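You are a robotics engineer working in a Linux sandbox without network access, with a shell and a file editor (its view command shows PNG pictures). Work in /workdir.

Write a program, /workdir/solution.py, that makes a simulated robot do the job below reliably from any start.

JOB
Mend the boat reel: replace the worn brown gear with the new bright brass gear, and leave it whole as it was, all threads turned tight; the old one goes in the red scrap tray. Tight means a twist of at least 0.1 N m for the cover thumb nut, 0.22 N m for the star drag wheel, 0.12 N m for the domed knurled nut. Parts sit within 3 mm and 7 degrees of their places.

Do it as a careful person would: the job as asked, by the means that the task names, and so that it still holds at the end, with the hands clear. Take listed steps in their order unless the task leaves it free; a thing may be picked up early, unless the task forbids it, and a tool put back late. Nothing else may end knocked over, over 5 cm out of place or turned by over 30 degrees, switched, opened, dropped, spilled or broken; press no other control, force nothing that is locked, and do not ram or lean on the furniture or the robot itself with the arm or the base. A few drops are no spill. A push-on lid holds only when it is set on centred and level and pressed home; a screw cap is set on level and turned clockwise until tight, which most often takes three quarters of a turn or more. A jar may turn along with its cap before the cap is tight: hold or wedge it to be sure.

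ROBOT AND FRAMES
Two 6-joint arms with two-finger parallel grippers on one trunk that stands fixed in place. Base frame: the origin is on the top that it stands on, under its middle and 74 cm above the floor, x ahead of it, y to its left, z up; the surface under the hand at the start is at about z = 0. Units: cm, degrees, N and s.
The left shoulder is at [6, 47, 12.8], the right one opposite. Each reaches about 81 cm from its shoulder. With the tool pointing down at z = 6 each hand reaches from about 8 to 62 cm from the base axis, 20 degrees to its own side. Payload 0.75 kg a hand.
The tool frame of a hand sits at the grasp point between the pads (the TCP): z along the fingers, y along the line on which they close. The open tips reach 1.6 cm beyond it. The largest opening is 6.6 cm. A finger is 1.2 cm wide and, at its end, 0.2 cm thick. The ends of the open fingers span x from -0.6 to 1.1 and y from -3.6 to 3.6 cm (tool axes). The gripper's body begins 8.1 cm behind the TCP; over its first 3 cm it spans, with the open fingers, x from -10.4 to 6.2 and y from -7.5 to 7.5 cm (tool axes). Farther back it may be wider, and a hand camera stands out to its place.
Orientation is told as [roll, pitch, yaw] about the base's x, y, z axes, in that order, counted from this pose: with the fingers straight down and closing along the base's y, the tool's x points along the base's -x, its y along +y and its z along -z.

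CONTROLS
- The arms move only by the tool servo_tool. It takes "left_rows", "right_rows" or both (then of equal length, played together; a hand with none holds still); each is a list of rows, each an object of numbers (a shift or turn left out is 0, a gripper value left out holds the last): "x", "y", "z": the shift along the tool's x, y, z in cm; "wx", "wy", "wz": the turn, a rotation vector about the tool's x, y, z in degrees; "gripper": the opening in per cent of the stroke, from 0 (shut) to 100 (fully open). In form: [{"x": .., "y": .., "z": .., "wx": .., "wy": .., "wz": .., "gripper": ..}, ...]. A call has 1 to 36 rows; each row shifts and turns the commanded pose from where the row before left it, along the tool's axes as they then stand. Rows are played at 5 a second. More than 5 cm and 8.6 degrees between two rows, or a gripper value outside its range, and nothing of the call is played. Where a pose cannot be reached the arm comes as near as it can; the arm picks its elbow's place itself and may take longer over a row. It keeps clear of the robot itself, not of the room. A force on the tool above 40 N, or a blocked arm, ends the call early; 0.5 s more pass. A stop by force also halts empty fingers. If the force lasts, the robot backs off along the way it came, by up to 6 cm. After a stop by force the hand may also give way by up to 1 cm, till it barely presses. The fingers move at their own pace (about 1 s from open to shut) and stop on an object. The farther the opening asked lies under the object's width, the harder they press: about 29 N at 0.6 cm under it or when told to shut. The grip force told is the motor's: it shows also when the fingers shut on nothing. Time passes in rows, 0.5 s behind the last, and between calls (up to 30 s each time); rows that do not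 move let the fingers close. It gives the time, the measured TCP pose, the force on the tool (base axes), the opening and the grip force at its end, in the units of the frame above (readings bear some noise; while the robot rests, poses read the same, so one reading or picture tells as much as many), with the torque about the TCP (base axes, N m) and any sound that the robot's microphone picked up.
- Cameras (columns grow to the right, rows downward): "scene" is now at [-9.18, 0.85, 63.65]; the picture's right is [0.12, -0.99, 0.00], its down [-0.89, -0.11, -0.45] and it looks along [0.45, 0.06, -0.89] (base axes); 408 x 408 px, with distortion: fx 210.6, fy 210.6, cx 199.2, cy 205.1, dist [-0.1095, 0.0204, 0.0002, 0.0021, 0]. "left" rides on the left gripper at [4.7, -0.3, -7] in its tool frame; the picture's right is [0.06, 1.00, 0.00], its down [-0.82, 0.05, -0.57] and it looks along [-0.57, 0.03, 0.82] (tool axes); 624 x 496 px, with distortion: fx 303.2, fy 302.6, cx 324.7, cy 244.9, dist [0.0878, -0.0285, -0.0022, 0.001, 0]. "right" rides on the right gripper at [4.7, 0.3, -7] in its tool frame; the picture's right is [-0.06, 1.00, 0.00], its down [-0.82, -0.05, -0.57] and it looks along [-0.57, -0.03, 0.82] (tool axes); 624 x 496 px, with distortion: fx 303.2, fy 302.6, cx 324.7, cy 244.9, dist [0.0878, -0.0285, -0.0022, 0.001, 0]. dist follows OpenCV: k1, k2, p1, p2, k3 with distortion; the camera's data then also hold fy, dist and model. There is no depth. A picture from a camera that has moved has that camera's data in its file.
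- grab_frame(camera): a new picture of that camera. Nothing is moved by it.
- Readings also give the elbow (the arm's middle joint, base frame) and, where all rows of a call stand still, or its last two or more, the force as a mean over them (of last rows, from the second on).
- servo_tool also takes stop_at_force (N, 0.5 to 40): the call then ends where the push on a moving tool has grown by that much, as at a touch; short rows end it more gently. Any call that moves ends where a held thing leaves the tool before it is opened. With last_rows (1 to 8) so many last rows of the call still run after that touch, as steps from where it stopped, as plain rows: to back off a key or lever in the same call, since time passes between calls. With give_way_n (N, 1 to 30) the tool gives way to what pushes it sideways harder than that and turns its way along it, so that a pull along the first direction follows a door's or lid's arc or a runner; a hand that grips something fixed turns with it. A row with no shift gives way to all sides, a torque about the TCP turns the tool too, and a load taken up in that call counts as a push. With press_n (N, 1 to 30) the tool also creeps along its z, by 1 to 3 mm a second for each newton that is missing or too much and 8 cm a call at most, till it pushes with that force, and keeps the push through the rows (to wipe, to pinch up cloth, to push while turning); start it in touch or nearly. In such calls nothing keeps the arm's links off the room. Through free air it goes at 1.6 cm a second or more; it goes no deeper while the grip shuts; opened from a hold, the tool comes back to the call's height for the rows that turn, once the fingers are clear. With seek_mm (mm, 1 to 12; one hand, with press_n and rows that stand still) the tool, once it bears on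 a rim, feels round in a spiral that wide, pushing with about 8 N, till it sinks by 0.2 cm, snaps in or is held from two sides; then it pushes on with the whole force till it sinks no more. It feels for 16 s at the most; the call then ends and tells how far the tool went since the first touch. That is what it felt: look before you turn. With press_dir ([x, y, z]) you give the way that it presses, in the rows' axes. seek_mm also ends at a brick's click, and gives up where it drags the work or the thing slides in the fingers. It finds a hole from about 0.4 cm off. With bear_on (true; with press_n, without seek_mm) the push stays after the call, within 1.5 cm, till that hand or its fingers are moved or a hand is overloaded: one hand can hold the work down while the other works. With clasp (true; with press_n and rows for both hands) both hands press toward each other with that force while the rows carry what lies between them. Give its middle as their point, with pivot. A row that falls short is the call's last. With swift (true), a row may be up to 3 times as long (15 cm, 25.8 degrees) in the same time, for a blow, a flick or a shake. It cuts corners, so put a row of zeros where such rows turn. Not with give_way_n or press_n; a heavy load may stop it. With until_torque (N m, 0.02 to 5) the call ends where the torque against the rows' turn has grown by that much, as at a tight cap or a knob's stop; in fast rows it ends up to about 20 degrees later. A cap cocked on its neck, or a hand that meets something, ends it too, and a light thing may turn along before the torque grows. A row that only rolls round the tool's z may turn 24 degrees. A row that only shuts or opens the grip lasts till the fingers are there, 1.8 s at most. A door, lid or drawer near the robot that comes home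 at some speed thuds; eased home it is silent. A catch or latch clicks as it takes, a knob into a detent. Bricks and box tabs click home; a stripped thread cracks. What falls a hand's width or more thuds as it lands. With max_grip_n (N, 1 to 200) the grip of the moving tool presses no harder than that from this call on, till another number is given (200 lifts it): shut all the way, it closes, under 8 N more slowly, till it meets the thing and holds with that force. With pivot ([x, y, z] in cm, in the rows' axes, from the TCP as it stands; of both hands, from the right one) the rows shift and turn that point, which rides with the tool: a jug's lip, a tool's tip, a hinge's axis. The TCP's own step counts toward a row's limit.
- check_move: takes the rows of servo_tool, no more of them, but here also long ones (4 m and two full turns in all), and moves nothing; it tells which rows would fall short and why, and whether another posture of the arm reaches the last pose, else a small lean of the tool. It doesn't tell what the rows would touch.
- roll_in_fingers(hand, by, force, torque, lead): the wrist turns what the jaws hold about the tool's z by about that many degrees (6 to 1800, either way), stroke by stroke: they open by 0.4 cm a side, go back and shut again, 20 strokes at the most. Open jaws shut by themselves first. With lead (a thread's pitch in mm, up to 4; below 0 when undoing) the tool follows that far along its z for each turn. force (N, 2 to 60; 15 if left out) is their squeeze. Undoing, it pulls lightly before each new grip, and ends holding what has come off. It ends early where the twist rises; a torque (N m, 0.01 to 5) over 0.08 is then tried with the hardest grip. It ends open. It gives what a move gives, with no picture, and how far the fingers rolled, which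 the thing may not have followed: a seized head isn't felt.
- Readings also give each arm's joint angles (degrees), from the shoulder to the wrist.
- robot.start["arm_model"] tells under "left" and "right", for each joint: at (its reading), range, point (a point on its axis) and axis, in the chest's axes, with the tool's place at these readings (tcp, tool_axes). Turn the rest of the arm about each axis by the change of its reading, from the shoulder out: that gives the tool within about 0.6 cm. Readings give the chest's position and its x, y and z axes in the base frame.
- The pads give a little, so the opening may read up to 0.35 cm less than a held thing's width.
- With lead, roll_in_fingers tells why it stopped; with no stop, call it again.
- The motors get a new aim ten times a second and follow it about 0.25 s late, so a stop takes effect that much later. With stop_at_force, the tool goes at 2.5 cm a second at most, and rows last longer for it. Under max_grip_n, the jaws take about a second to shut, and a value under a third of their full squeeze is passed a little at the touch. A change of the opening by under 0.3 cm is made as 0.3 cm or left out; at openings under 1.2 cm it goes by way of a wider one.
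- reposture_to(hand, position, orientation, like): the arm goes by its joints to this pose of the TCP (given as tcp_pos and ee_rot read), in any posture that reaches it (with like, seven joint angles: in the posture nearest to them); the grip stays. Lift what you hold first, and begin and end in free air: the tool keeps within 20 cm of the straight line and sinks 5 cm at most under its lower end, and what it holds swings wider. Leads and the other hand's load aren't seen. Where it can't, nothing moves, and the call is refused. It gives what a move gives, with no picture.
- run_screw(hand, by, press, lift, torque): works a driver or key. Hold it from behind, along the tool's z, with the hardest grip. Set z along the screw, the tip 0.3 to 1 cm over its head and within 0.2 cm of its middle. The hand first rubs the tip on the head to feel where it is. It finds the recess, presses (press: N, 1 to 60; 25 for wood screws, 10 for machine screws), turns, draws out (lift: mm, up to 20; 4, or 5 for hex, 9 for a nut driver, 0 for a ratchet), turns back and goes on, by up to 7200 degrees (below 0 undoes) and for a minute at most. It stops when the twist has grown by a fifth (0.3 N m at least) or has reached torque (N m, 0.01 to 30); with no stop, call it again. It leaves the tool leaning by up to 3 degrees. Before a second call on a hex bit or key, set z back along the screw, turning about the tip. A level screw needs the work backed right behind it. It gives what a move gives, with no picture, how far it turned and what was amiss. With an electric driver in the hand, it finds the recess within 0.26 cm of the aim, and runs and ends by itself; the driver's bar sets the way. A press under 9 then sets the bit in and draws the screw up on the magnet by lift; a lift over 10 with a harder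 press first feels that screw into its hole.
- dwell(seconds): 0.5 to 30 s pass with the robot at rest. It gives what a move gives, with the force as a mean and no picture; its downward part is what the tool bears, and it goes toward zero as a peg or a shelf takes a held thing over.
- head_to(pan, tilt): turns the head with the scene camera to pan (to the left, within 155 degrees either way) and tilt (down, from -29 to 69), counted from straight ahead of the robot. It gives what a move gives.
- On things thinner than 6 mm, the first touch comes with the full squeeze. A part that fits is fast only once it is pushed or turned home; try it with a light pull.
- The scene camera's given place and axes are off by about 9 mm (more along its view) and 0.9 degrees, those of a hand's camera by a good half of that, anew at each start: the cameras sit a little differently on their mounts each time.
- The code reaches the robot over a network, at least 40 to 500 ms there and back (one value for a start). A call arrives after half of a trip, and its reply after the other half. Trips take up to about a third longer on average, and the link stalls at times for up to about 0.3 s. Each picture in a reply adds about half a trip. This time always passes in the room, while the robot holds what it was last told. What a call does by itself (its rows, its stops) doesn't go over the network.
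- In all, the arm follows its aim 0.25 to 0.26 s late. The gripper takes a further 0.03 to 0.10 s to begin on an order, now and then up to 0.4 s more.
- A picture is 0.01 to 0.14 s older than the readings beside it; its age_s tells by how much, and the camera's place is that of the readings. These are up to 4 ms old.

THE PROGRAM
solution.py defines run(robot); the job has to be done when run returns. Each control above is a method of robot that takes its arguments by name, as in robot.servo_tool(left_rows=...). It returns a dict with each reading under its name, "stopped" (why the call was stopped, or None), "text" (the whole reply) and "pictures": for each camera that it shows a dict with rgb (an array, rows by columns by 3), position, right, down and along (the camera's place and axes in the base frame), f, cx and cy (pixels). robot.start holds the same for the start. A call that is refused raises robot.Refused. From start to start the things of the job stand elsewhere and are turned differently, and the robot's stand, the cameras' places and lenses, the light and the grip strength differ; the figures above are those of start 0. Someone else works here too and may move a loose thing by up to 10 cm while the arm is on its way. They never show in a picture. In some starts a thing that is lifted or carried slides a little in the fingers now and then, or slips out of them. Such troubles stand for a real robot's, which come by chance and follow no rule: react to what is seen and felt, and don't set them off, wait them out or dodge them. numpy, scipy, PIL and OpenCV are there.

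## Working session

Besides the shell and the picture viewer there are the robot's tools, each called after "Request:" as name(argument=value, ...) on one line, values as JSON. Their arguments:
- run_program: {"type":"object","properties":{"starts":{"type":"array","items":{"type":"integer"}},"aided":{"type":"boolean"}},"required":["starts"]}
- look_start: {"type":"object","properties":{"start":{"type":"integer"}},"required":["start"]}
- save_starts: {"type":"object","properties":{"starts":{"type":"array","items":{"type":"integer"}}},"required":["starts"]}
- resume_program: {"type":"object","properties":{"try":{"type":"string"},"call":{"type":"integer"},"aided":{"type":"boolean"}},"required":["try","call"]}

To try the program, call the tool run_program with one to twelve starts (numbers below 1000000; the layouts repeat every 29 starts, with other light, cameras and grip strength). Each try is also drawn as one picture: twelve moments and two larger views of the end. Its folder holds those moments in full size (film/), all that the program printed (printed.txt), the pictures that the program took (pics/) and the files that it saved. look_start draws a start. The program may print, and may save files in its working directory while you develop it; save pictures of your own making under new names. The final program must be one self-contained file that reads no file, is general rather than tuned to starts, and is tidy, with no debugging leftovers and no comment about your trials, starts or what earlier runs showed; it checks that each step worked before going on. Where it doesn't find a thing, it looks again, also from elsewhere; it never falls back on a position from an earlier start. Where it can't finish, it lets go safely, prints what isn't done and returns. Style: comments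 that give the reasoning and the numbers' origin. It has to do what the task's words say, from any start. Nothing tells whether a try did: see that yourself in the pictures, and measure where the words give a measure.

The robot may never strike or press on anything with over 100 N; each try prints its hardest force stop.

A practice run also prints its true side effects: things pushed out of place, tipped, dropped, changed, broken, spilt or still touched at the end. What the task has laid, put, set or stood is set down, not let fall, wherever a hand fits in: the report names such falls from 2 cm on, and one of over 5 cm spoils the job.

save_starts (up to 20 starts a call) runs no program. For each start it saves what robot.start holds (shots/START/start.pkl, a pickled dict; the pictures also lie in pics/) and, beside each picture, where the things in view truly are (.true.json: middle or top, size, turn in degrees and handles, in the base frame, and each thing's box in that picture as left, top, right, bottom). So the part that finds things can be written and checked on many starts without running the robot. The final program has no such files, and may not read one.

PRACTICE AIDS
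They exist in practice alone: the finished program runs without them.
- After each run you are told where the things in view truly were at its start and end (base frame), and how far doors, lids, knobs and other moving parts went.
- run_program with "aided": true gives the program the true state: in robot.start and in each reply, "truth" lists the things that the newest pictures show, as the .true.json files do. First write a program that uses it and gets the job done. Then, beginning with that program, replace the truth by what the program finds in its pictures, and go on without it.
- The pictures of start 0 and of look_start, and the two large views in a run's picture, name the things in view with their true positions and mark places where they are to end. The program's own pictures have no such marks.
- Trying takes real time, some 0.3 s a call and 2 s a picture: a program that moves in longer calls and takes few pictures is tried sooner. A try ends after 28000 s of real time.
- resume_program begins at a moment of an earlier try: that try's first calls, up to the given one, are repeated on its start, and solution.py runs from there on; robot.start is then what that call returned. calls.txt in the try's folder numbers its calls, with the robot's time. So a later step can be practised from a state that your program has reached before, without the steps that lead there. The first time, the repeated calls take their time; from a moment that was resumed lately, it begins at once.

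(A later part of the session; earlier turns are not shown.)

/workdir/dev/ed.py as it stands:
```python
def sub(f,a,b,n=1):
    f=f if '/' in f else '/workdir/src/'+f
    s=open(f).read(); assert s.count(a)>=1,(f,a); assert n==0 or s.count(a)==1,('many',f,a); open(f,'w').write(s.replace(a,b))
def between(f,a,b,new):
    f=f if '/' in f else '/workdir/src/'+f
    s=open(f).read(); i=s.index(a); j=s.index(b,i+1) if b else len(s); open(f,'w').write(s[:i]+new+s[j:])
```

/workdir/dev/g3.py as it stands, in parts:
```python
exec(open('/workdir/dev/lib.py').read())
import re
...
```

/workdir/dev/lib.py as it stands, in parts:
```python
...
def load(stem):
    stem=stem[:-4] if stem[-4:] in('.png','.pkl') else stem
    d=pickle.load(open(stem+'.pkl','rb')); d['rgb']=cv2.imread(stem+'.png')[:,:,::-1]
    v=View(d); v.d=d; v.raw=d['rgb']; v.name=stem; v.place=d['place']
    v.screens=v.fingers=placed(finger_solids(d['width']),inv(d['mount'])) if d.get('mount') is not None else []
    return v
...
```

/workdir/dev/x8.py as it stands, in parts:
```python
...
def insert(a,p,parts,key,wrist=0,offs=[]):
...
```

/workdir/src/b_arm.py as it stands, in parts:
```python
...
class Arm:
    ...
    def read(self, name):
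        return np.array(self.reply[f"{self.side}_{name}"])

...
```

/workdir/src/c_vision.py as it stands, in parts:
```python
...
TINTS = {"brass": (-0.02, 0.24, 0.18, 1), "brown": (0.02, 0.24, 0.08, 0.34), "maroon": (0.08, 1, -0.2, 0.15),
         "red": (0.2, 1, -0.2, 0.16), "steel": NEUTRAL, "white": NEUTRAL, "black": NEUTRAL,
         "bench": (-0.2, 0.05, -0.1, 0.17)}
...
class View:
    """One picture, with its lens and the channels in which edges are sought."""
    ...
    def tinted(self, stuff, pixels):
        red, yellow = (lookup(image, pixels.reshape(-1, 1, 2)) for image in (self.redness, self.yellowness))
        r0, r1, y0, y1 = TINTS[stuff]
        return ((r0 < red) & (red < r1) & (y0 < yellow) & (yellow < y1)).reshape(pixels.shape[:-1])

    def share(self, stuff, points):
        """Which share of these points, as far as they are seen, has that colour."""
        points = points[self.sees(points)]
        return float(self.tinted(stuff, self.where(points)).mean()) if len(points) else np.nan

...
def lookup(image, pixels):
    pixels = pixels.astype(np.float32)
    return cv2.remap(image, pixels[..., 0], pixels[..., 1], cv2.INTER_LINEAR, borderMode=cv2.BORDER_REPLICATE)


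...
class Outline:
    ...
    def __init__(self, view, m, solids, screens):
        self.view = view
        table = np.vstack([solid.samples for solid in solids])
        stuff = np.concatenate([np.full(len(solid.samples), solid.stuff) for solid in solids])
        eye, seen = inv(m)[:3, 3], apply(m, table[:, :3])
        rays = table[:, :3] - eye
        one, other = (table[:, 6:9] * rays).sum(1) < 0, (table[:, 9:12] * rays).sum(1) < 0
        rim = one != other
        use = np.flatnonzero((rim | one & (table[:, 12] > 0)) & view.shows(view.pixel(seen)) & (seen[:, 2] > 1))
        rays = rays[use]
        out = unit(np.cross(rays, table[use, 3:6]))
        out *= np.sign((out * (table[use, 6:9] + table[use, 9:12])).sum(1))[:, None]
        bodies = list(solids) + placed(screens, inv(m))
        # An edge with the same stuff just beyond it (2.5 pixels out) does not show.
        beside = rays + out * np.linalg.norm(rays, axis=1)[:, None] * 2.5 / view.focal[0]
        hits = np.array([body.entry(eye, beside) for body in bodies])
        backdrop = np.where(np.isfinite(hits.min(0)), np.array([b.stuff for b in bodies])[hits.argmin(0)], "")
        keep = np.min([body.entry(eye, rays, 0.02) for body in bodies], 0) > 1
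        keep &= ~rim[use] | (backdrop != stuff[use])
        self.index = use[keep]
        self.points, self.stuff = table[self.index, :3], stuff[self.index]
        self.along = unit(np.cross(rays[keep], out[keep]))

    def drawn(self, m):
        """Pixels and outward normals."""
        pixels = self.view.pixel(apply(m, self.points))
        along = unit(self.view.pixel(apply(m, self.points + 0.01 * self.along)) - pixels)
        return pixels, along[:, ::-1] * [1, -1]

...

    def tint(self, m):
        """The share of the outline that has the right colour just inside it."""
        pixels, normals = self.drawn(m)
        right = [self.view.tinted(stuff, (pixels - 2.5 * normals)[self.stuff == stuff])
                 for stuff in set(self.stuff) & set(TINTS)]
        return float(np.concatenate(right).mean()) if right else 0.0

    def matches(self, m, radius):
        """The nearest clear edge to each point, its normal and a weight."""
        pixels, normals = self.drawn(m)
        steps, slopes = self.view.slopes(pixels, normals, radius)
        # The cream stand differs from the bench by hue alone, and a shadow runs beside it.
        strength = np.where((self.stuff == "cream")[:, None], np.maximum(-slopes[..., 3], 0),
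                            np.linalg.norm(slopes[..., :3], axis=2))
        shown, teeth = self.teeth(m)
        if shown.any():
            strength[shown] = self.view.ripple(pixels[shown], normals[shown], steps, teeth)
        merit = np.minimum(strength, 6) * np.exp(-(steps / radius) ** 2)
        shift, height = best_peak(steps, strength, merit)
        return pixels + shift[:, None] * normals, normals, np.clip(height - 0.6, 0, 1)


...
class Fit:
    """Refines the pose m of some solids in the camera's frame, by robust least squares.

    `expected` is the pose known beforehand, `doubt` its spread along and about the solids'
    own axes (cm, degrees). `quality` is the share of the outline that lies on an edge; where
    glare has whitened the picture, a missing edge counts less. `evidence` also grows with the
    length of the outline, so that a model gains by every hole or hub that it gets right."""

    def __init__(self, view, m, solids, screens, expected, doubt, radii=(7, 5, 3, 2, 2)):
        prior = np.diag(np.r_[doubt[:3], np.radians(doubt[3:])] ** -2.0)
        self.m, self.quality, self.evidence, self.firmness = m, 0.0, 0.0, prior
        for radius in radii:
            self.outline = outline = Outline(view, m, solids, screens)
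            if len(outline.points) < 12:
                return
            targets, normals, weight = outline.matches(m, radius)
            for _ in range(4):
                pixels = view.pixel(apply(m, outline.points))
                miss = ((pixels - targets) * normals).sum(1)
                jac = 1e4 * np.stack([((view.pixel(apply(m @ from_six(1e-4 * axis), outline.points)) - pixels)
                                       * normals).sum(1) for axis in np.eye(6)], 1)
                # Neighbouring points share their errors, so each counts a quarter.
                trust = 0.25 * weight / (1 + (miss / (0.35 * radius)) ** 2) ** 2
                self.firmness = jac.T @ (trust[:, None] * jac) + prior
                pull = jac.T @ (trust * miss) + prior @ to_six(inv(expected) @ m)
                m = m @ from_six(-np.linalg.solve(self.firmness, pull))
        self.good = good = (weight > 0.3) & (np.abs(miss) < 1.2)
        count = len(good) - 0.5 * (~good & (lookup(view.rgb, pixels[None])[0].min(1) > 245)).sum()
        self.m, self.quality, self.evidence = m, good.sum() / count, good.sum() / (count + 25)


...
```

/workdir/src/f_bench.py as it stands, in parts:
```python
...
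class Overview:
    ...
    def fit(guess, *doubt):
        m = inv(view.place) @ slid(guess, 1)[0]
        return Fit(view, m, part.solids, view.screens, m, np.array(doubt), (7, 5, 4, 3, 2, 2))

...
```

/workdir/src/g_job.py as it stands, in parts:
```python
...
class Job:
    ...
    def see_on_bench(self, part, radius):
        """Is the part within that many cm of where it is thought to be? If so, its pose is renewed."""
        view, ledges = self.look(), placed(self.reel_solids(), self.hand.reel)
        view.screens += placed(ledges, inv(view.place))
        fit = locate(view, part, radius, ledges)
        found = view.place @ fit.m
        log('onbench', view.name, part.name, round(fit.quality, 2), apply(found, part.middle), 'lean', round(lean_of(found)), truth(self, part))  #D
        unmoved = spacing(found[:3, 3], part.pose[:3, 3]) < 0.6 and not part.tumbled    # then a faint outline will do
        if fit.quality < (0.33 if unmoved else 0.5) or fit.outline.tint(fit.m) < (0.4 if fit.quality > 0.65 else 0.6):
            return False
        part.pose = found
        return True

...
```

```bash
cd /workdir && sed -n 331,601p src/g_job.py; cat mk.sh dev/main.py dev/hooks.py
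```

```text
            else:
                hand.move(backed(goal, 3.6))
        self.failed_grips.append(goal)
        hand.grip(part.opening)
        hand.move(backed(goal, 3), backed(goal, 1.8))
        hand.reach_down(part, goal, 0.12, 0.2)
        hand.close_on(part)
        held = inv(hand.pose) @ part.pose
        part.is_at("hand", pose((0, -apply(held, part.middle)[1], 0)) @ held)
        self.false_leads, self.failed_grips = [], []
        log('picked', part.name, hand.width, d6(inv(goal) @ hand.pose), 'skew', round(part.skew))  #D
        hand.move(raised(hand.pose, 1.5), step=0.5)

    def fetch(self, part, hands):
        """Get the part into one of these hands, held along its axis. If need be the other hand
        brings it nearer, and it is set down and taken anew until it stands upright."""
        for _ in range(6):
            if part.where == "bench":
                able = self.hands_for(part.pose[:3, 3], 7) or [min(self.hands, key=lambda h: spacing(h.shoulder, part.pose[:3, 3]))]
                self.use(next((hand for hand in able if hand in hands), able[0]))
                self.pick_up(part)
            askew = abs(part.skew) > 10
            if self.hand in hands and not askew:
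                return
            self.lay_aside(part, [self.hand] if self.hand in hands or abs(part.skew) > 25 else self.hands)
        raise Trouble(f"the {part.name} does not stay upright")

    def lay_down(self, part, spot, ground):
        """Set the held part down, if a last look shows nothing but that ground at the spot."""
        hand = self.hand
        goal = self.best_release(part, spot)
        lying = goal @ part.pose
        hand.travel(hand_down(goal[:3, 3] + [0, 0, 9], yaw_of(goal)), roll=12)
        if self.look().share(ground, CELLS[spacing(CELLS, spot) < min(part.radius + 1.5, 4)] + [0, 0, spot[2]]) < 0.85:
            return False
        goal = clear_of(spot[2], lying @ inv(part.pose))
        hand.move(backed(goal, 4), backed(goal, 1.8), step=1.5)
        if hand.holds(part) and hand.creep(backed(goal, 0.5), 0.45):
            hand.creep(backed(goal, -0.05), 0.2, play=1, force=10)
        if not hand.holds(part):
            raise Trouble(f"the {part.name} has slipped")
        released = hand.pose @ part.pose
        if hand.pose[2, 3] > goal[2, 3] + 0.9:
            return False
        hand.relax()
        part.tumbled = abs(part.skew) > 25
        part.is_at("bench", resting(part, [*apply(released, part.middle)[:2], spot[2]], settled(released)))
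        hand.grip(part.opening)
        hand.move(backed(hand.pose, 1.5), backed(hand.pose, 4), step=1)
        log('laid', part.name, d6(released))  #D
        self.see_on_bench(part, 1.5)
        return True

    def lay_aside(self, part, hands):
        if not self.lay_down(part, self.free_spot(part, hands), "bench"):
            self.survey()
            raise Trouble(f"something lies where the {part.name} was to go")

    # ---- at the reel

    def reach_round(self, part, wrist=0.0):
        """Take hold of a part on the reel, after a look at it. If the picture does not show it
        (a white part in glare), the fingers have the last word."""
        hand = self.hand
        hand.grip(STROKE if part.period else part.opening)
        hand.travel(raised(self.grip_on_reel(part, wrist), 3.5))
        seen = self.see_on_pin(part, self.see_reel())
        goal = self.grip_on_reel(part, hand.wrist_at(hand.pose))
        hand.grip(part.opening)
        hand.move(raised(goal, 2))
        hand.reach_down(part, goal)
        try:
            hand.close_on(part)
        except Trouble:
            if not seen:
                part.is_at("lost", hand.reel @ part.seat)
            raise

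    def regrip(self, part, wrist, inward=0.0):
        """Let go, swing the wrist back and take hold again, by that share nearer to the part's axis."""
        hand = self.hand
        goal = self.grip_on_reel(part, wrist)
        goal[:2, 3] += inward * ((hand.reel @ part.seat)[:2, 3] - goal[:2, 3])
        hand.grip(part.opening)
        hand.spin(hand.wrist_at(goal) - hand.wrist_at(hand.pose))
        hand.settle(goal, 0.08, 0.15)
        hand.close_on(part)

    def turn(self, part, degrees, step, **options):
        """Turn the part on its thread; tells whether the twist ended it."""
        hand = self.hand
        before = hand.wrist
        stopped = hand.spin(degrees, step, **options)
        turned = hand.wrist - before
        part.undone += turned
        part.pose = part.pose @ upright(yaw=turned)
        part.pose[2, 3] = part.seat[2, 3] + np.clip(PITCH * part.undone / 360, 0, part.thread)
        log('turn', part.name, round(turned), round(part.undone), options, 'Tz', hand.read('wrist_torque')[2], 'w', hand.width, (inv(hand.reel @ part.seat) @ hand.pose)[:3, 3], peek(self, part))  #D
        return bool(stopped and "torque" in stopped)

    def stroke(self, part, sense, **options):
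        """One full swing of the wrist. The star's is four of its arms long, and its tips are
        held near the pads' edges, so that the wrist turns it about its own axis."""
        self.regrip(part, -sense * SWEEP, inward=0.7)
        return self.turn(part, sense * (144 if part.period else SWEEP) - self.hand.wrist, 23, **options)

    def unscrew(self, part):
        """Near the thread's end every stroke is followed by a pull, for a loose nut must not be let go."""
        hand = self.hand
        self.turn(part, 30, 6)
        for _ in range(14):
            if part.undone > part.turns - 100 and self.lift(part, part.pose[2, 3] + 0.7):
                return
            self.stroke(part, 1)
        raise Trouble(f"the {part.name} does not come off its thread")

    def lift(self, part, height, force=16.0):
        """Draw the gripped part up its pin; False if it stays behind."""
        hand = self.hand
        on_reel = part.pose if part.where == "reel" else inv(hand.reel) @ hand.pose @ part.pose
        held = inv(hand.pose) @ hand.reel @ on_reel
        goal = hand_down(hand.pose[:3, 3] + [0, 0, height - on_reel[2, 3]], yaw_of(hand.pose))
        lifted = hand.creep(goal, 0.5, 0.1, force) and hand.holds(part)
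        log('lift', part.name, lifted, hand.width, hand.read('wrist_force'))  #D
        if lifted:
            part.is_at("hand", held)
            part.undone = part.turns
        return lifted

    def take_off(self, part):
        self.reach_round(part, -SWEEP / 2 if part.thread else 0)
        if part.thread:
            self.unscrew(part)
        if not self.lift(part, (STUD_TOP if part.seat[0, 3] else SHAFT_TOP) + 0.5, force=25):
            raise Trouble(f"the {part.name} does not come off")

    def put_on(self, part):
        """Lower the held part onto its pin, as far as its seat or the start of its thread."""
        hand = self.hand
        wrist = SWEEP - 20 if part.thread and not part.period else 0
        yaw = min([0] if part.keyed else np.arange(0, 360, part.period or 5),
                  key=lambda yaw: abs(hand.wrist_at(hand.reel @ part.seat @ upright(yaw=yaw) @ inv(part.pose)) - wrist))
        rest = part.seat[2, 3] + part.thread

        def over(height, shift=(0, 0)):
            return hand.reel @ upright([*(part.seat[:2, 3] + shift), height], yaw) @ inv(part.pose)

        def reached():
            return inv(hand.reel) @ hand.pose @ part.pose

        hand.travel(over(SHAFT_TOP + 1.2), roll=12)
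        self.see_reel()
        for shift in ((0, 0), (0, 0), (0.12, 0), (-0.12, 0), (0, 0.12), (0, -0.12)):
            if abs(reached()[2, 3] - part.pin_top - 1) > 0.6:
                hand.creep(over(part.pin_top + 0.8), 0.6)
                self.see_reel()
            hand.creep(over(part.pin_top + 0.35, shift))
            hand.settle(over(part.pin_top + 0.25, shift), 0.05, 0.2)
            log('over', part.name, reached()[:3, 3] - part.seat[:3, 3])  #D
            entered = part.pin_top - 0.6
            if hand.creep(over(max(entered, rest - 0.1), shift), 0.2) and entered > rest:
                hand.creep(over(rest - 0.05), 0.35, play=0.08)
            log('lowered', part.name, d6(inv(part.seat) @ reached()), hand.read('wrist_force'), peek(self, part))  #D
            if not hand.holds(part):
                raise Trouble(f"the {part.name} has slipped")
            if reached()[2, 3] < rest + (0.2 if part.thread and not part.period else 0.5):
                hand.relax()
                part.is_at("reel", upright([*part.seat[:2, 3], rest], yaw_of(reached())))
                return
        raise Trouble(f"the {part.name} does not go onto its pin")

    def start_thread(self, part):
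        """A nut sits on the very tip of its pin, so it is turned, under a light push, before it
        is let go. A pull tells whether the thread has caught."""
        hand = self.hand
        hand.nudge(raised(hand.pose, -0.2))
        self.turn(part, -2 * SWEEP + 20, 15, until_torque=0.08)
        if self.lift(part, part.pose[2, 3] + 0.7):
            raise Trouble(f"the thread of the {part.name} has not caught")

    def screw_on(self, part):
        """Run it down in long strokes until it meets its seat, then tighten it slowly.

        The twist is reckoned from the motors and may be 0.05 N m off, so 1.8 times what is asked
        is aimed at; it has to be felt twice, from a slack start. A weak grip slips before that,
        and has then given all it can: it must still be felt to give a quarter over."""
        hand = self.hand
        for _ in range(12):
            if self.stroke(part, -1, until_torque=0.08) and part.undone < 90:
                break
        self.regrip(part, 60)
        felt = 0
        for share in (1.8, 1.8, 1.5, 1.5, 1.25, 1.25):
            felt += self.turn(part, -36, 2, until_torque=share * part.tight)
            if felt == 2:
                part.undone = 0.0
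                return
            hand.grip(hand.width + 0.7)
            hand.close_on(part)
        raise Trouble(f"the {part.name} does not come tight")

    def withdraw(self, part):
        hand = self.hand
        hand.grip(part.opening)
        hand.move(raised(hand.pose, 1.5), raised(self.grip_on_reel(part, hand.wrist), 3.5), step=0.7)

    # ---- the steps; each goes on from wherever its part now is

    def remove(self, part):
        if part.where == "reel":
            self.use(self.hands[0])
            self.take_off(part)
        self.fetch(part, self.hands[:1])
        self.lay_aside(part, self.hands[:1])

    def scrap(self, part):
        if self.tray is None:
            self.tray = next((tray for tray in map(Overview.tray, self.surveys()) if tray is not None), None)
            log('tray', self.tray)  #D
        if self.tray is None:
            raise Trouble("the scrap tray is not to be seen")
        hands = self.hands_for(self.tray, 7)
        if part.where == "reel":
            self.use(next((hand for hand in self.hands_for(self.reel[:3, 3], TRAVEL) if hand in hands), self.hands[0]))
            self.take_off(part)
        self.fetch(part, hands)
        if not self.lay_down(part, self.tray, "red"):
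            self.tray = None
            raise Trouble("the scrap tray is not where it was")

    def mount(self, part):
        if part.where == "reel" and part.thread:
            self.reach_round(part)
        else:
            if part.where == "reel":
                self.take_off(part)
            self.fetch(part, self.hands_for(self.reel[:3, 3], TRAVEL) if part is self.new else self.hands[:1])
            self.put_on(part)
            if part.thread and not part.period:
                self.start_thread(part)
        if part.thread:
            self.screw_on(part)
        self.withdraw(part)
        if self.see_on_pin(part, self.see_reel()) and (part.pose[2, 3] > part.seat[2, 3] + 0.45 or lean_of(part.pose) > 6):
            raise Trouble(f"the {part.name} is not down on its seat")

    def recover(self, part):
        """After a mishap: see whether the part is still held, and get the hand clear."""
        hand = self.hand
        if part.where == "hand" and not hand.holds(part):
            part.is_at("lost", hand.pose @ part.pose)
        part.tumbled |= part.where == "lost"
        if part.where != "hand" and hand.width > 0.5:
            hand.grip(max(hand.width, part.opening))
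        hand.move(raised(hand.pose, 1.5), *hand.way_up(hand.pose), step=1)

    def do(self, step, part, tries=8):
        for left in range(tries)[::-1]:
            try:
                if part.where == "lost":
                    self.search(part)
                return step(part)
            except (Trouble, self.robot.Refused) as trouble:
                log('TROUBLE', trouble)  #D
                self.recover(part)
                if not left:
                    raise

    def plan(self):
        return ([(self.remove, part) for part in self.stack] + [(self.scrap, self.worn), (self.mount, self.new)]
                + [(self.mount, part) for part in self.stack[::-1]])
#!/bin/bash
cd /workdir; cat src/[a-g]_*.py dev/hooks.py "$@" > solution.py; python3 -m py_compile solution.py
LAST=99
def run(robot):
    robot=Spy(robot)
    if 'STATE_BYTES' in globals(): S=pickle.loads(STATE_BYTES); job=load_job(robot,S); k0=S['k']
    else: job=Job(robot); job.find_reel(); k0=0
    try:
        for k,(step,part) in list(enumerate(job.plan()))[k0:LAST]:
            save_job(job,k); log('STEP',step.__name__,part.name); job.do(step,part)
        save_job(job,k+1); job.stand_aside(job.hand); log('DONE'); print('DONE')
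    except Trouble as t: log('GAVE UP',t); print('GAVE UP',t)
    finally: dump()
import pickle, time
np.set_printoptions(precision=2,suppress=True,linewidth=200)
LOG=None; NPIC=[0]; NCALL=[0]
def log(*a):
    global LOG
    if LOG is None: LOG=open('log.txt','w')
    print(f'[{NCALL[0]}]',*a,file=LOG); LOG.flush()
def d6(M): return np.r_[M[:3,3],np.degrees(rotvec(M))]
def err6(a,G): return np.r_[a.pose[:3,3]-G[:3,3],np.degrees(rotvec(a.pose@inv(G)))]
def extra(r): return ' | '.join(l for l in r['text'].split('\n') if not l.startswith(('left_','right_','time','chest','head','left joints','right joints','taken','stops so far')))
class Spy:
    def __init__(s,r): s.r=r; s.start=r.start; s.Refused=r.Refused; s.truth=r.start.get('truth'); s.pic=None
    def __getattr__(s,n):
        def f(**k):
            r=getattr(s.r,n)(**k); NCALL[0]+=1
            if n=='grab_frame': s.truth=r.get('truth'); s.pic=r['pictures'][k['camera']]
            e=extra(r)
            if e: log('   >>',n,{a:b for a,b in k.items() if 'rows' not in a},e)
            return r
        return f
_look=Hand.look
def look(s):
    v=_look(s); p=s.robot.pic; v.name=f'p{NCALL[0]:04d}'; v.raw=p['rgb']
    d={k:x for k,x in p.items() if k!='rgb'}; d.update(truth=s.robot.truth,side=s.side,joints=s.joints,offsets=s.offsets,mount=s.mount,place=v.place,width=s.width,tool=s.pose,reel=getattr(s,'reel',None))
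    pickle.dump(d,open(v.name+'.pkl','wb')); cv2.imwrite(v.name+'.png',p['rgb'][:,:,::-1])
    return v
Hand.look=look
def tr(a,*names): return [(t['name'][:9],t['centre'],t['yaw'],t['tilt']) for t in a.robot.truth or [] if 'centre' in t and any(n in t['name'] for n in names)]
def sh(a,tag):
    m=inv(a.reel)@a.pose if getattr(a,'reel',None) is not None else a.pose
    log(tag,'t',a.reply['time'],m[:3,3],'tilt',np.degrees(m[:2,2]),'yaw %.1f'%yaw_of(m),'F',a.read('wrist_force'),'Tz',a.read('wrist_torque')[2],'w',a.width,a.read('gripper_force'))
REC=[]
_play=Arm.play
def play(s,path,opening=None,**k):
    q0=s.joints.copy(); a0=s.aim.copy(); r=_play(s,path,opening,**k)
    m,J=s.forward(s.joints,True); J=J.copy(); J[:3]/=100
    w=np.r_[s.read('wrist_force'),s.read('wrist_torque')]
    REC.append(dict(n=NCALL[0],side=s.side,t=s.reply['time'],q0=q0,a0=a0,path=np.array(path),q=s.joints.copy(),w=w,tau=J.T@w,J=J,m=m,stopped=r,k=k,opening=opening,width=s.width,tag=TAG[0]))
    return r
TAG=['']
Arm.play=play
def dump(): pickle.dump(REC,open('rec.pkl','wb'))
import base64,zlib
def save_state(name,**objs):
    keep={}
    for k,o in objs.items(): keep[k]={a:b for a,b in o.__dict__.items() if a not in('robot','reply')} if hasattr(o,'__dict__') else o
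    keep['n']=NCALL[0]; pickle.dump(keep,open(f'state_{name}.pkl','wb')); log('CHECKPOINT',name); dump()
def load_hand(robot,d):
    h=object.__new__(Hand); h.__dict__.update(d); h.robot=robot; h.reply=robot.start
    h.limits=Hand(robot.first,h.side).limits if 0 else np.radians(np.array([[-175,175],[-104,70],[2,178],[-175,175],[9,126],[-175,175]])+[6,-6])
    if 'senses' not in d:
        h.frame=pose(); h.senses=k=np.array([1,1,1,1,1,h.sign]); h.axes=h.axes*k[:,None]
        for n in('zero','joints','aim','pushed','offsets'): setattr(h,n,getattr(h,n)*k)
    return h
KEYS={'domed nut':'domed','handle':'twin','star drag wheel':'star','spacer sleeve':'sleeve','far thumb nut':'thumb','near thumb nut':'thumb','cover':'case','worn gear':'worn','new gear':'bright'}
def truth(job,part): return 'TRUE '+' '.join(f"{t['centre']} y{t['yaw']:.0f} t{t['tilt']}" for t in job.robot.truth or [] if 'centre' in t and KEYS[part.name] in t['name'])
PEEK=[False]
def peek(job,part):
    if not PEEK[0]: return ''
    return job.hand.look().name+' '+truth(job,part)
def TWISTS(part): return [1.5*part.tight]*2
def save_job(job,k):
    H=[{a:b for a,b in h.__dict__.items() if a not in('robot','reply')} for h in job.hands]
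    o=job.overview
    pickle.dump(dict(H=H,hand=job.hands.index(job.hand),parts=[(p.where,p.pose) for p in job.parts],undone=[p.undone for p in job.parts],reel=job.reel,tray=job.tray,err=job.scene_error,bare=o.bare,foreign=o.foreign,k=k,n=NCALL[0]),open(f'state_{k}.pkl','wb')); log('CHECKPOINT',k,'t',job.hand.reply['time']); dump()
def load_job(robot,S):
    job=Job(robot); job.hands=[load_hand(robot,h) for h in S['H']]; job.hand=job.hands[S['hand']]; NCALL[0]=S['n']
    for p,x,u in zip(job.parts,S['parts'],S.get('undone',[0]*9)): p.is_at(*x); p.undone=u
    job.reel,job.tray,job.scene_error=S['reel'],S['tray'],S['err']; job.overview=object.__new__(Overview); job.overview.bare,job.overview.foreign=S['bare'],S['foreign']; return job
```

```bash
cd /workdir && grep -h TROUBLE runs/03[12]_start*/log.txt | sed 's/^\[[0-9]*\]//' | sort | uniq -c | sort -rn | head -30; echo; grep -h "onbench.*worn" runs/032_start*/log.txt | cut -c1-150; cat dev/t_right.py; cat dev/lib.py dev/ed.py; cat dev/sum.py
```

```text
     28  TROUBLE the fingers do not get down round the star drag wheel
     14  TROUBLE the star drag wheel is nowhere to be seen
      8  TROUBLE the fingers do not get down round the new gear
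      7  TROUBLE the near thumb nut is not where it was
      6  TROUBLE the fingers do not get down round the domed nut
      5  TROUBLE the left arm was stopped on its way (out of reach)
      4  TROUBLE the worn gear is not where it was
      4  TROUBLE the worn gear does not come off
      3  TROUBLE the worn gear is nowhere to be seen
      3  TROUBLE the new gear is not where it was
      3  TROUBLE the fingers did not get hold of the domed nut
      3  TROUBLE row 1 steps farther than a row can; nothing moved
      2  TROUBLE the star drag wheel does not come off
      2  TROUBLE the spacer sleeve is not on the reel
      2  TROUBLE the handle is not where it was
      2  TROUBLE the handle is not on the reel
      2  TROUBLE the fingers do not get between the arms of the star drag wheel
      2  TROUBLE the domed nut is not on the reel
      2  TROUBLE the domed nut does not lie where it was put
      1  TROUBLE the worn gear does not lie where it was put
      1  TROUBLE the thread of the far thumb nut has not caught
      1  TROUBLE the right arm was stopped on its way (stopped in row 8 (right hand): the held thing left the tool; the commanded pose is now the measured one)
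      1  TROUBLE the right arm was stopped on its way (stopped in row 5 (right hand): the held thing left the tool; the commanded pose is now the measured one)
      1  TROUBLE the new gear is nowhere to be seen
      1  TROUBLE the near thumb nut is nowhere to be seen
      1  TROUBLE the left arm was stopped on its way (stopped in row 6 (left hand): the held thing left the tool; the commanded pose is now the measured one)
      1  TROUBLE the left arm was stopped on its way (stopped in row 4 (left hand): the force on the tool passed its limit at 52 N (the readings are from after the stop); the commanded pose is now the measured one)
      1  TROUBLE the left arm was stopped on its way (stopped in row 4 (left hand): the force on the tool passed its limit at 40 N (the readings are from after the stop); the commanded pose is now the measured one)
      1  TROUBLE the fingers did not get hold of the handle
      1  TROUBLE the cover does not come off

[556] onbench p0556 worn gear 0.77 [21.64 18.37  0.38  0.04 -0.02 27.21] TRUE [21.7, 18.0, 1.2] y-65 t0
[536] onbench p0536 worn gear 0.74 [18.04  7.64 -0.01 -0.01  0.08 99.93] TRUE [18.4, 7.6, 0.8] y14 t0
[559] onbench p0559 worn gear 0.81 [17.95  7.89 -0.02 -0.08 -0.07 95.86] TRUE [18.4, 7.6, 0.8] y14 t0
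[561] onbench p0561 worn gear 0.7 [18.01  7.8  -0.02 -0.14  0.1  98.55] TRUE [18.4, 7.6, 0.8] y14 t0
[591] onbench p0591 worn gear 0.77 [  25.78   13.9     0.4     0.08   -0.05 -163.14] TRUE [26.1, 13.6, 1.2] y112 t0
[551] onbench p0551 worn gear 0.72 [13.53 -3.04 -0.02 -0.1  -0.12 11.04] TRUE [13.7, -3.2, 0.8] y-69 t0
[574] onbench p0574 worn gear 0.8 [13.47 -2.66 -0.05  0.08  0.   13.36] TRUE [13.7, -3.2, 0.8] y-69 t0
[576] onbench p0576 worn gear 0.76 [13.49 -2.65 -0.01  0.04 -0.02 13.37] TRUE [13.7, -3.2, 0.8] y-69 t0
[606] onbench p0606 worn gear 0.77 [25.82  8.69  0.4  -0.11  0.   28.45] TRUE [26.2, 8.0, 1.2] y-56 t0
[561] onbench p0561 worn gear 0.78 [26.36 18.48  0.44 -0.04  0.   73.95] TRUE [25.6, 17.6, 1.2] y-21 t0
[707] onbench p0707 worn gear 0.64 [ 11.68   7.77   0.02   0.07  -0.23 -71.43] TRUE [10.2, 8.2, 0.8] y-156 t0
[730] onbench p0730 worn gear 0.84 [ 11.57   7.78  -0.03   0.02  -0.   -71.46] TRUE [10.2, 8.2, 0.8] y-156 t0
[732] onbench p0732 worn gear 0.76 [ 11.55   7.73   0.05   0.01  -0.12 -70.06] TRUE [10.2, 8.2, 0.8] y-156 t0
[757] onbench p0757 worn gear 0.76 [  27.75   12.56    0.37    0.11   -0.03 -123.48] TRUE [26.4, 13.3, 1.2] y155 t0
[528] onbench p0528 worn gear 0.73 [10.59 -8.54 -0.03 -0.08 -0.06 -6.18] TRUE [10.7, -8.3, 0.8] y-90 t0
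[551] onbench p0551 worn gear 0.81 [10.51 -8.53 -0.02  0.08 -0.03 -6.2 ] TRUE [10.7, -8.3, 0.8] y-90 t0
[553] onbench p0553 worn gear 0.77 [10.52 -8.54  0.02 -0.08  0.   -6.2 ] TRUE [10.7, -8.3, 0.8] y-90 t0
[577] onbench p0577 worn gear 0.77 [ 21.77  12.81   0.37  -0.02  -0.07 -37.08] TRUE [21.8, 13.0, 1.2] y-125 t0
[514] onbench p0514 worn gear 0.73 [ 21.65   7.32   0.46  -0.    -0.17 -49.9 ] TRUE [21.4, 8.1, 1.2] y-146 t0
[563] onbench p0563 worn gear 0.76 [13.6  -3.77  0.01 -0.04 -0.07 29.18] TRUE [14.3, -4.2, 0.8] y-56 t0
[586] onbench p0586 worn gear 0.8 [13.62 -3.76 -0.01  0.05 -0.   29.18] TRUE [14.3, -4.2, 0.8] y-56 t0
[588] onbench p0588 worn gear 0.08 [12.65 -6.96  0.01 -0.   -0.02 29.18] TRUE [9.6, -0.2, 0.8] y-57 t0
[596] onbench p0596 worn gear 0.78 [ 8.8   0.1  -0.01  0.04 -0.06  0.  ] TRUE [9.6, -0.2, 0.8] y-57 t0
[598] onbench p0598 worn gear 0.73 [ 8.79  0.13  0.03  0.02 -0.02 -0.  ] TRUE [9.6, -0.2, 0.8] y-57 t0
[628] onbench p0628 worn gear 0.77 [24.25 13.42  0.37  0.01 -0.11 -0.43] TRUE [25.5, 12.6, 1.2] y-56 t0
[558] onbench p0558 worn gear 0.78 [20.44 18.41  0.38  0.05 -0.05 68.32] TRUE [21.0, 18.5, 1.2] y-13 t0
[532] onbench p0532 worn gear 0.79 [21.53 18.32  0.4   0.01 -0.05 23.91] TRUE [21.6, 18.5, 1.2] y-65 t0
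[558] onbench p0558 worn gear 0.74 [25.36 22.56  0.38  0.03 -0.05 38.72] TRUE [26.1, 23.4, 1.2] y-49 t0
def true_of(job,part,near):
    c=[t for t in job.robot.truth or [] if 'centre' in t and KEYS[part.name] in t['name']]
    return min(c,key=lambda t:spacing(np.array(t['centre']),near)) if c else None
def run(robot):
    robot=Spy(robot); S=pickle.loads(STATE_BYTES); job=load_job(robot,S)
    for part in [job.stack[k] for k in (6,5,3,4,0)]+[job.worn]:
        part.tumbled=True; log('STEP',part.name)
        try: job.do(job.remove if part is not job.worn else job.scrap,part,4)
        except Trouble as e: log('GAVE UP',e)
        dump()
    save_job(job,'end')
import glob,pickle,os,sys
for f in sorted(glob.glob('/workdir/src/[a-z]_*.py')): exec(compile(open(f).read(),f,'exec'))
np.set_printoptions(precision=2,suppress=True,linewidth=200)
def load(stem):
    stem=stem[:-4] if stem[-4:] in('.png','.pkl') else stem
    d=pickle.load(open(stem+'.pkl','rb')); d['rgb']=cv2.imread(stem+'.png')[:,:,::-1]
    v=View(d); v.d=d; v.raw=d['rgb']; v.name=stem; v.place=d['place']
    v.screens=v.fingers=placed(finger_solids(d['width']),inv(d['mount'])) if d.get('mount') is not None else []
    return v
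def d6(M): return np.r_[M[:3,3],np.degrees(rotvec(M))]
def draw(v,f,box=160,sc=2,label=''):
    im=cv2.resize(v.raw[...,::-1],None,fx=sc,fy=sc,interpolation=cv2.INTER_CUBIC)
    uv=v.pixel(apply(f.m,f.outline.points)); good=f.good if len(getattr(f,'good',[]))==len(uv) else np.zeros(len(uv))
    for p,g in zip(uv,good): cv2.circle(im,tuple(np.round((p+.5)*sc-.5).astype(int).tolist()),1,(0,255,0) if g else (255,0,255),-1)
    c=np.round(((uv.min(0)+uv.max(0))/2 if len(uv) else v.centre)*sc).astype(int); b=box; im=np.pad(im,((b,b),(b,b),(0,0)))[c[1]:c[1]+2*b,c[0]:c[0]+2*b].copy()
    cv2.putText(im,f"{v.name[-4:]} {f.quality:.2f} {label}",(4,2*b-6),0,.45,(0,255,255),1); return im
def grid(ims,cols):
    ims=ims+[ims[0]*0]*(-len(ims)%cols); return np.vstack([np.hstack(ims[i:i+cols]) for i in range(0,len(ims),cols)])
def bundle(obs,model,p,sig={},radii=(6,4,3,2,2,2),minq=.3):
    "obs: dicts v,m,exp,doubt,screens"
    p=dict(p); p0=dict(p); K=[k for k in p if sig.get(k,.2)>0]
    for r in radii:
        H=np.diag([1/sig.get(k,.2)**2 for k in K]); g=H@np.array([p[k]-p0[k] for k in K])
        S=model(p); dE=[np.vstack([s.samples for s in model({**p,k:p[k]+1e-3})])[:,:3] for k in K]
        for o in obs:
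            v=o['v']; f=o['f']=Fit(v,o['m'],S,o['screens'],o['exp'],o['doubt'],radii=(r,r)); M=o['m']=f.m
            if f.quality<minq*(r<4) or len(f.outline.points)<12: continue
            X=f.outline.points; tg,n,w=f.outline.matches(M,r); uv=v.pixel(apply(M,X)); e=((uv-tg)*n).sum(1); W=.25*w/(1+(e/(.4*r))**2)**2
            Jp=np.stack([((v.pixel(apply(M@from_six(d*1e-4),X))-uv)*n).sum(1)*1e4 for d in np.eye(6)],1)
            Jm=np.stack([((v.pixel(apply(M,d[f.outline.index]))-uv)*n).sum(1)*1e3 for d in dE],1)
            P=np.diag(np.r_[o['doubt'][:3],np.radians(o['doubt'][3:])]**-2.)
            rhs=Jp.T@(W[:,None]*np.c_[Jm,e]); rhs[:,-1]+=P@to_six(inv(o['exp'])@M)
            A=np.linalg.solve(Jp.T@(W[:,None]*Jp)+P,rhs); B=Jm.T@(W[:,None]*(np.c_[Jm,e]-Jp@A))
            H+=B[:,:-1]; g+=B[:,-1]
        for k,d in zip(K,np.linalg.solve(H,g)): p[k]-=d
    print(len(obs),'q',np.mean([o['f'].quality for o in obs]).round(2),'dict('+','.join(f'{k}={v:.2f}' for k,v in p.items())+')')
    return p
def sub(f,a,b,n=1):
    f=f if '/' in f else '/workdir/src/'+f
    s=open(f).read(); assert s.count(a)>=1,(f,a); assert n==0 or s.count(a)==1,('many',f,a); open(f,'w').write(s.replace(a,b))
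def between(f,a,b,new):
    f=f if '/' in f else '/workdir/src/'+f
    s=open(f).read(); i=s.index(a); j=s.index(b,i+1) if b else len(s); open(f,'w').write(s[:i]+new+s[j:])
import sys,glob,re,os
for d in sorted(sum([glob.glob('/workdir/runs/'+a+'_start*') for a in sys.argv[1:]],[]),key=lambda d:(d.split('_')[0],int(d.split('start')[-1]))):
    if not os.path.exists(d+'/log.txt'): print(d,'no log'); continue
    L=open(d+'/log.txt').read().split('\n')
    print('==',d.split('/')[-1],L[0].split()[2],L[-2][:100]); last=None; n=0; shown=0
    for l in L:
        if re.search('TROUBLE|heard|left the tool|out of reach|force on|was blocked',l):
            l=re.sub(r'\s+>> \w+ \{.*?\}','',l).replace('; the commanded pose is now the measured one','')
            k=re.sub(r'[\d.]+','',l)
            if k!=last and shown<9: print('  ',l[:130]); shown+=1
            last=k
```

```bash
cd /workdir && cat > /tmp/e1.py <<'EOF'
import sys; sys.path.insert(0,'/workdir/dev')
from ed import *
sub('c_vision.py','''        self.points, self.stuff = table[self.index, :3], stuff[self.index]
''','''        self.points, self.stuff, self.rim = table[self.index, :3], stuff[self.index], rim[self.index]
''')
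between('c_vision.py','    def tint(self, m):','    def matches(self','''    def tint(self, m):
        """The share of the outline that has the right colour just inside it. Grey is everywhere,
        so it counts in full only where it stands out against the greener bench, or in glare."""
        view, (pixels, normals) = self.view, self.drawn(m)
        if not set(self.stuff) & set(TINTS):
            return 0.0
        inside, outside = both = np.array([pixels - 2.5 * normals, pixels + 2.5 * normals])
        dull = np.isin(self.stuff, ("steel", "white")) & self.rim & ~view.glares(outside)
        dull &= np.subtract(*lookup(view.redness, both)) < 0.012
        return float(np.concatenate([(view.tinted(stuff, inside) * (1 - 0.6 * dull))[self.stuff == stuff]
                                     for stuff in set(self.stuff) & set(TINTS)]).mean())

''')
sub('c_vision.py','''    def share(self, stuff, points):''','''    def glares(self, pixels):
        return lookup(self.rgb, pixels[None])[0].min(1) > 245

    def share(self, stuff, points):''')
sub('c_vision.py','''(~good & (lookup(view.rgb, pixels[None])[0].min(1) > 245)).sum()''','''(~good & view.glares(pixels)).sum()''')
sub('c_vision.py','''        self.m, self.quality, self.evidence = m, good.sum() / count, good.sum() / (count + 25)
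''','''        self.m, self.quality, self.tint = m, good.sum() / count, outline.tint(m)
        self.evidence = good.sum() / (count + 25) * min(1, self.tint + 0.2)
''')
sub('c_vision.py','''self.m, self.quality, self.evidence, self.firmness = m, 0.0, 0.0, prior''','''self.m, self.quality, self.tint, self.evidence, self.firmness = m, 0.0, 0.0, 0.0, prior''')
sub('c_vision.py','''`evidence` also grows with the
    length of the outline, so that a model gains by every hole or hub that it gets right."""''','''`evidence` adds the colour and the
    length of the outline, so that a model gains by every hole or hub that it gets right."""''')
sub('g_job.py','fit.outline.tint(fit.m) <','fit.tint <')
EOF
python3 /tmp/e1.py; grep -n "search\|onbench\|TROUBLE\|STEP" runs/037_start28/log.txt | cut -c1-210 | head -70
```

```text
1:[858] STEP cover
2:[861] search cover p0861 [(0.85, array([ 8.62, 27.9 ,  0.4 ]), 0)] TRUE [8.5, 29.1, 1.5] y-64 t0
4:[864] onbench p0864 cover 0.86 [ 8.07 29.04  1.11] lean 1 TRUE [8.5, 29.1, 1.5] y-64 t0
6:[866] onbench p0866 cover 0.84 [ 8.03 29.11  1.4 ] lean 0 TRUE [8.5, 29.1, 1.5] y-64 t0
14:[888] onbench p0888 cover 0.73 [-5.21 20.44  2.22] lean 18 TRUE [-4.8, 20.4, 2.2] y-112 t19
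15:[888] STEP near thumb nut
16:[891] search near thumb nut p0891 [(0.67, array([-4.14, -0.03,  1.41]), 90)] TRUE [17.3, 26.4, 1.0] y29 t90 [-2.2, 21.6, 0.7] y97 t0
19:[893] TROUBLE the left arm was stopped on its way (out of reach)
22:[897] TROUBLE the left arm was stopped on its way (out of reach)
26:[901] TROUBLE the left arm was stopped on its way (out of reach)
29:[905] TROUBLE the left arm was stopped on its way (out of reach)
32:[907] STEP spacer sleeve
34:[909] TROUBLE the left arm was stopped on its way (out of reach)
36:[914] search spacer sleeve p0914 [(0.78, array([15.62, -2.8 ,  1.3 ]), 90)] TRUE [14.6, 22.3, 0.9] y153 t90
38:[917] onbench p0917 spacer sleeve 0.69 [18.94 -3.46  2.18] lean 95 TRUE [14.6, 22.3, 0.9] y153 t90
40:[919] onbench p0919 spacer sleeve 0.43 [19.45 -0.68  9.34] lean 90 TRUE [14.6, 22.3, 0.9] y153 t90
41:[919] TROUBLE the spacer sleeve is not where it was
44:[924] search spacer sleeve p0924 [(0.65, array([31.33, -2.08,  2.05]), 90)] TRUE [14.6, 22.3, 0.9] y153 t90
46:[927] onbench p0927 spacer sleeve 0.76 [35.21 -2.8   1.21] lean 0 TRUE [14.6, 22.3, 0.9] y153 t90
47:[927] TROUBLE the spacer sleeve is not where it was
48:[932] search spacer sleeve p0932 [(0.58, array([29.68,  2.45,  9.1 ]), 90)] TRUE [14.6, 22.3, 0.9] y153 t90
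49:[935] search spacer sleeve p0935 [(0.66, array([29.65,  1.82,  9.1 ]), 90)] TRUE [14.6, 22.3, 0.9] y153 t90
51:[938] onbench p0938 spacer sleeve 0.69 [34.96 -3.08  1.21] lean 0 TRUE [14.6, 22.3, 0.9] y153 t90
52:[938] TROUBLE the spacer sleeve is not where it was
54:[940] STEP far thumb nut
55:[943] search far thumb nut p0943 [(0.62, array([16.07, 16.44,  1.41]), 90)] TRUE [17.3, 26.4, 1.0] y29 t90 [-2.2, 21.6, 0.7] y97 t0
57:[946] onbench p0946 far thumb nut 0.56 [17.29 13.25  1.75] lean 103 TRUE [17.3, 26.4, 1.0] y29 t90 [-2.2, 21.6, 0.7] y97 t0
58:[946] TROUBLE the far thumb nut is not where it was
59:[951] search far thumb nut p0951 [(0.67, array([14.81, 21.8 ,  1.41]), 90)] TRUE [17.3, 26.4, 1.0] y29 t90 [-2.2, 21.6, 0.7] y97 t0
61:[954] onbench p0954 far thumb nut 0.59 [16.34 22.67  1.87] lean 97 TRUE [17.3, 26.4, 1.0] y29 t90 [-2.2, 21.6, 0.7] y97 t0
62:[954] TROUBLE the far thumb nut is not where it was
63:[959] search far thumb nut p0959 [(0.73, array([16.47, 26.91,  1.41]), 90)] TRUE [17.3, 26.4, 1.0] y29 t90 [-2.2, 21.6, 0.7] y97 t0
65:[962] onbench p0962 far thumb nut 0.76 [16.55 21.78  1.4 ] lean 90 TRUE [17.3, 26.4, 1.0] y29 t90 [-2.2, 21.6, 0.7] y97 t0
66:[962] TROUBLE the far thumb nut is not where it was
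67:[967] search far thumb nut p0967 [(0.62, array([16.53,  7.61,  1.41]), 90)] TRUE [17.3, 26.4, 1.0] y29 t90 [-2.2, 21.6, 0.7] y97 t0
69:[970] onbench p0970 far thumb nut 0.63 [16.16  8.22  1.51] lean 89 TRUE [17.3, 26.4, 1.0] y29 t90 [-2.2, 21.6, 0.7] y97 t0
71:[972] onbench p0972 far thumb nut 0.46 [15.93  8.82  1.02] lean 90 TRUE [17.3, 26.4, 1.0] y29 t90 [-2.2, 21.6, 0.7] y97 t0
72:[972] TROUBLE the far thumb nut is not where it was
74:[974] STEP domed nut
75:[977] search domed nut p0977 [(0.92, array([ 7.58, 14.71,  1.9 ]), 180)] TRUE [8.0, 14.7, 0.8] y2 t180
77:[980] onbench p0980 domed nut 0.87 [ 7.47 14.68  0.82] lean 180 TRUE [8.0, 14.7, 0.8] y2 t180
79:[982] onbench p0982 domed nut 0.93 [ 7.43 14.66  0.82] lean 180 TRUE [8.0, 14.7, 0.8] y2 t180
87:[1011] onbench p1011 domed nut 0.89 [-5.98 30.84  0.82] lean 180 TRUE [-5.6, 30.8, 0.8] y-168 t180
89:[1014] onbench p1014 domed nut 0.84 [-5.97 30.83  0.82] lean 180 TRUE [-5.6, 30.8, 0.8] y-168 t180
91:[1016] onbench p1016 domed nut 0.91 [-5.98 30.74  0.85] lean 180 TRUE [-5.6, 30.8, 0.8] y-168 t180
93:[1019] onbench p1019 domed nut 0.89 [-5.94 30.81  0.85] lean 180 TRUE [-5.6, 30.8, 0.8] y-168 t180
101:[1040] TROUBLE something lies where the domed nut was to go
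107:[1049] TROUBLE something lies where the domed nut was to go
113:[1058] TROUBLE something lies where the domed nut was to go
119:[1067] TROUBLE something lies where the domed nut was to go
121:[1068] STEP worn gear
123:[1071] TROUBLE the domed nut has slipped
124:[1076] TROUBLE the domed nut has slipped
125:[1081] TROUBLE the domed nut has slipped
126:[1086] TROUBLE the domed nut has slipped
```

```bash
cd /workdir && cat > /tmp/b.py <<'EOF'
exec(open('/workdir/dev/lib.py').read())
R={}
for s in range(31):
    S=pickle.load(open(f'shots/{s}/start.pkl','rb'))
    for c,p in S['pictures'].items():
        v=View(p); g=v.rgb[::4,::4,1]; red=cv2.blur(v.redness,(5,5))[::4,::4]
        b=g>0.7*np.percentile(g,75)
        R.setdefault(c,[]).append((np.percentile(red[b],20),np.median(g[b])))
for c in R: print(c,' '.join(f'{a*1000:.0f}/{g:.0f}' for a,g in sorted(R[c])))
EOF
python3 /tmp/b.py
```

```text
scene -87/172 -72/159 -71/160 -66/198 -64/149 -64/167 -63/162 -63/160 -61/167 -60/175 -55/158 -53/153 -52/169 -51/164 -50/173 -49/165 -48/178 -47/156 -47/151 -44/158 -44/166 -43/146 -42/181 -42/152 -39/179 -38/168 -37/196 -33/163 -32/162 -27/150 -19/174
right -100/165 -88/158 -85/156 -69/144 -61/152 -59/164 -59/141 -59/166 -58/181 -53/132 -53/153 -53/146 -52/153 -50/189 -47/182 -46/181 -46/141 -46/143 -43/157 -41/167 -40/147 -35/154 -34/156 -34/166 -33/144 -33/177 -32/153 -28/150 -24/151 -20/150 -0/254
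left -76/161 -61/169 -59/150 -58/157 -58/180 -58/169 -56/160 -56/152 -55/162 -54/148 -54/152 -53/155 -52/163 -51/158 -51/154 -50/165 -48/147 -48/171 -48/166 -48/174 -47/138 -47/163 -44/167 -43/153 -41/167 -40/160 -38/172 -38/147 -35/166 -32/164 -28/157
```

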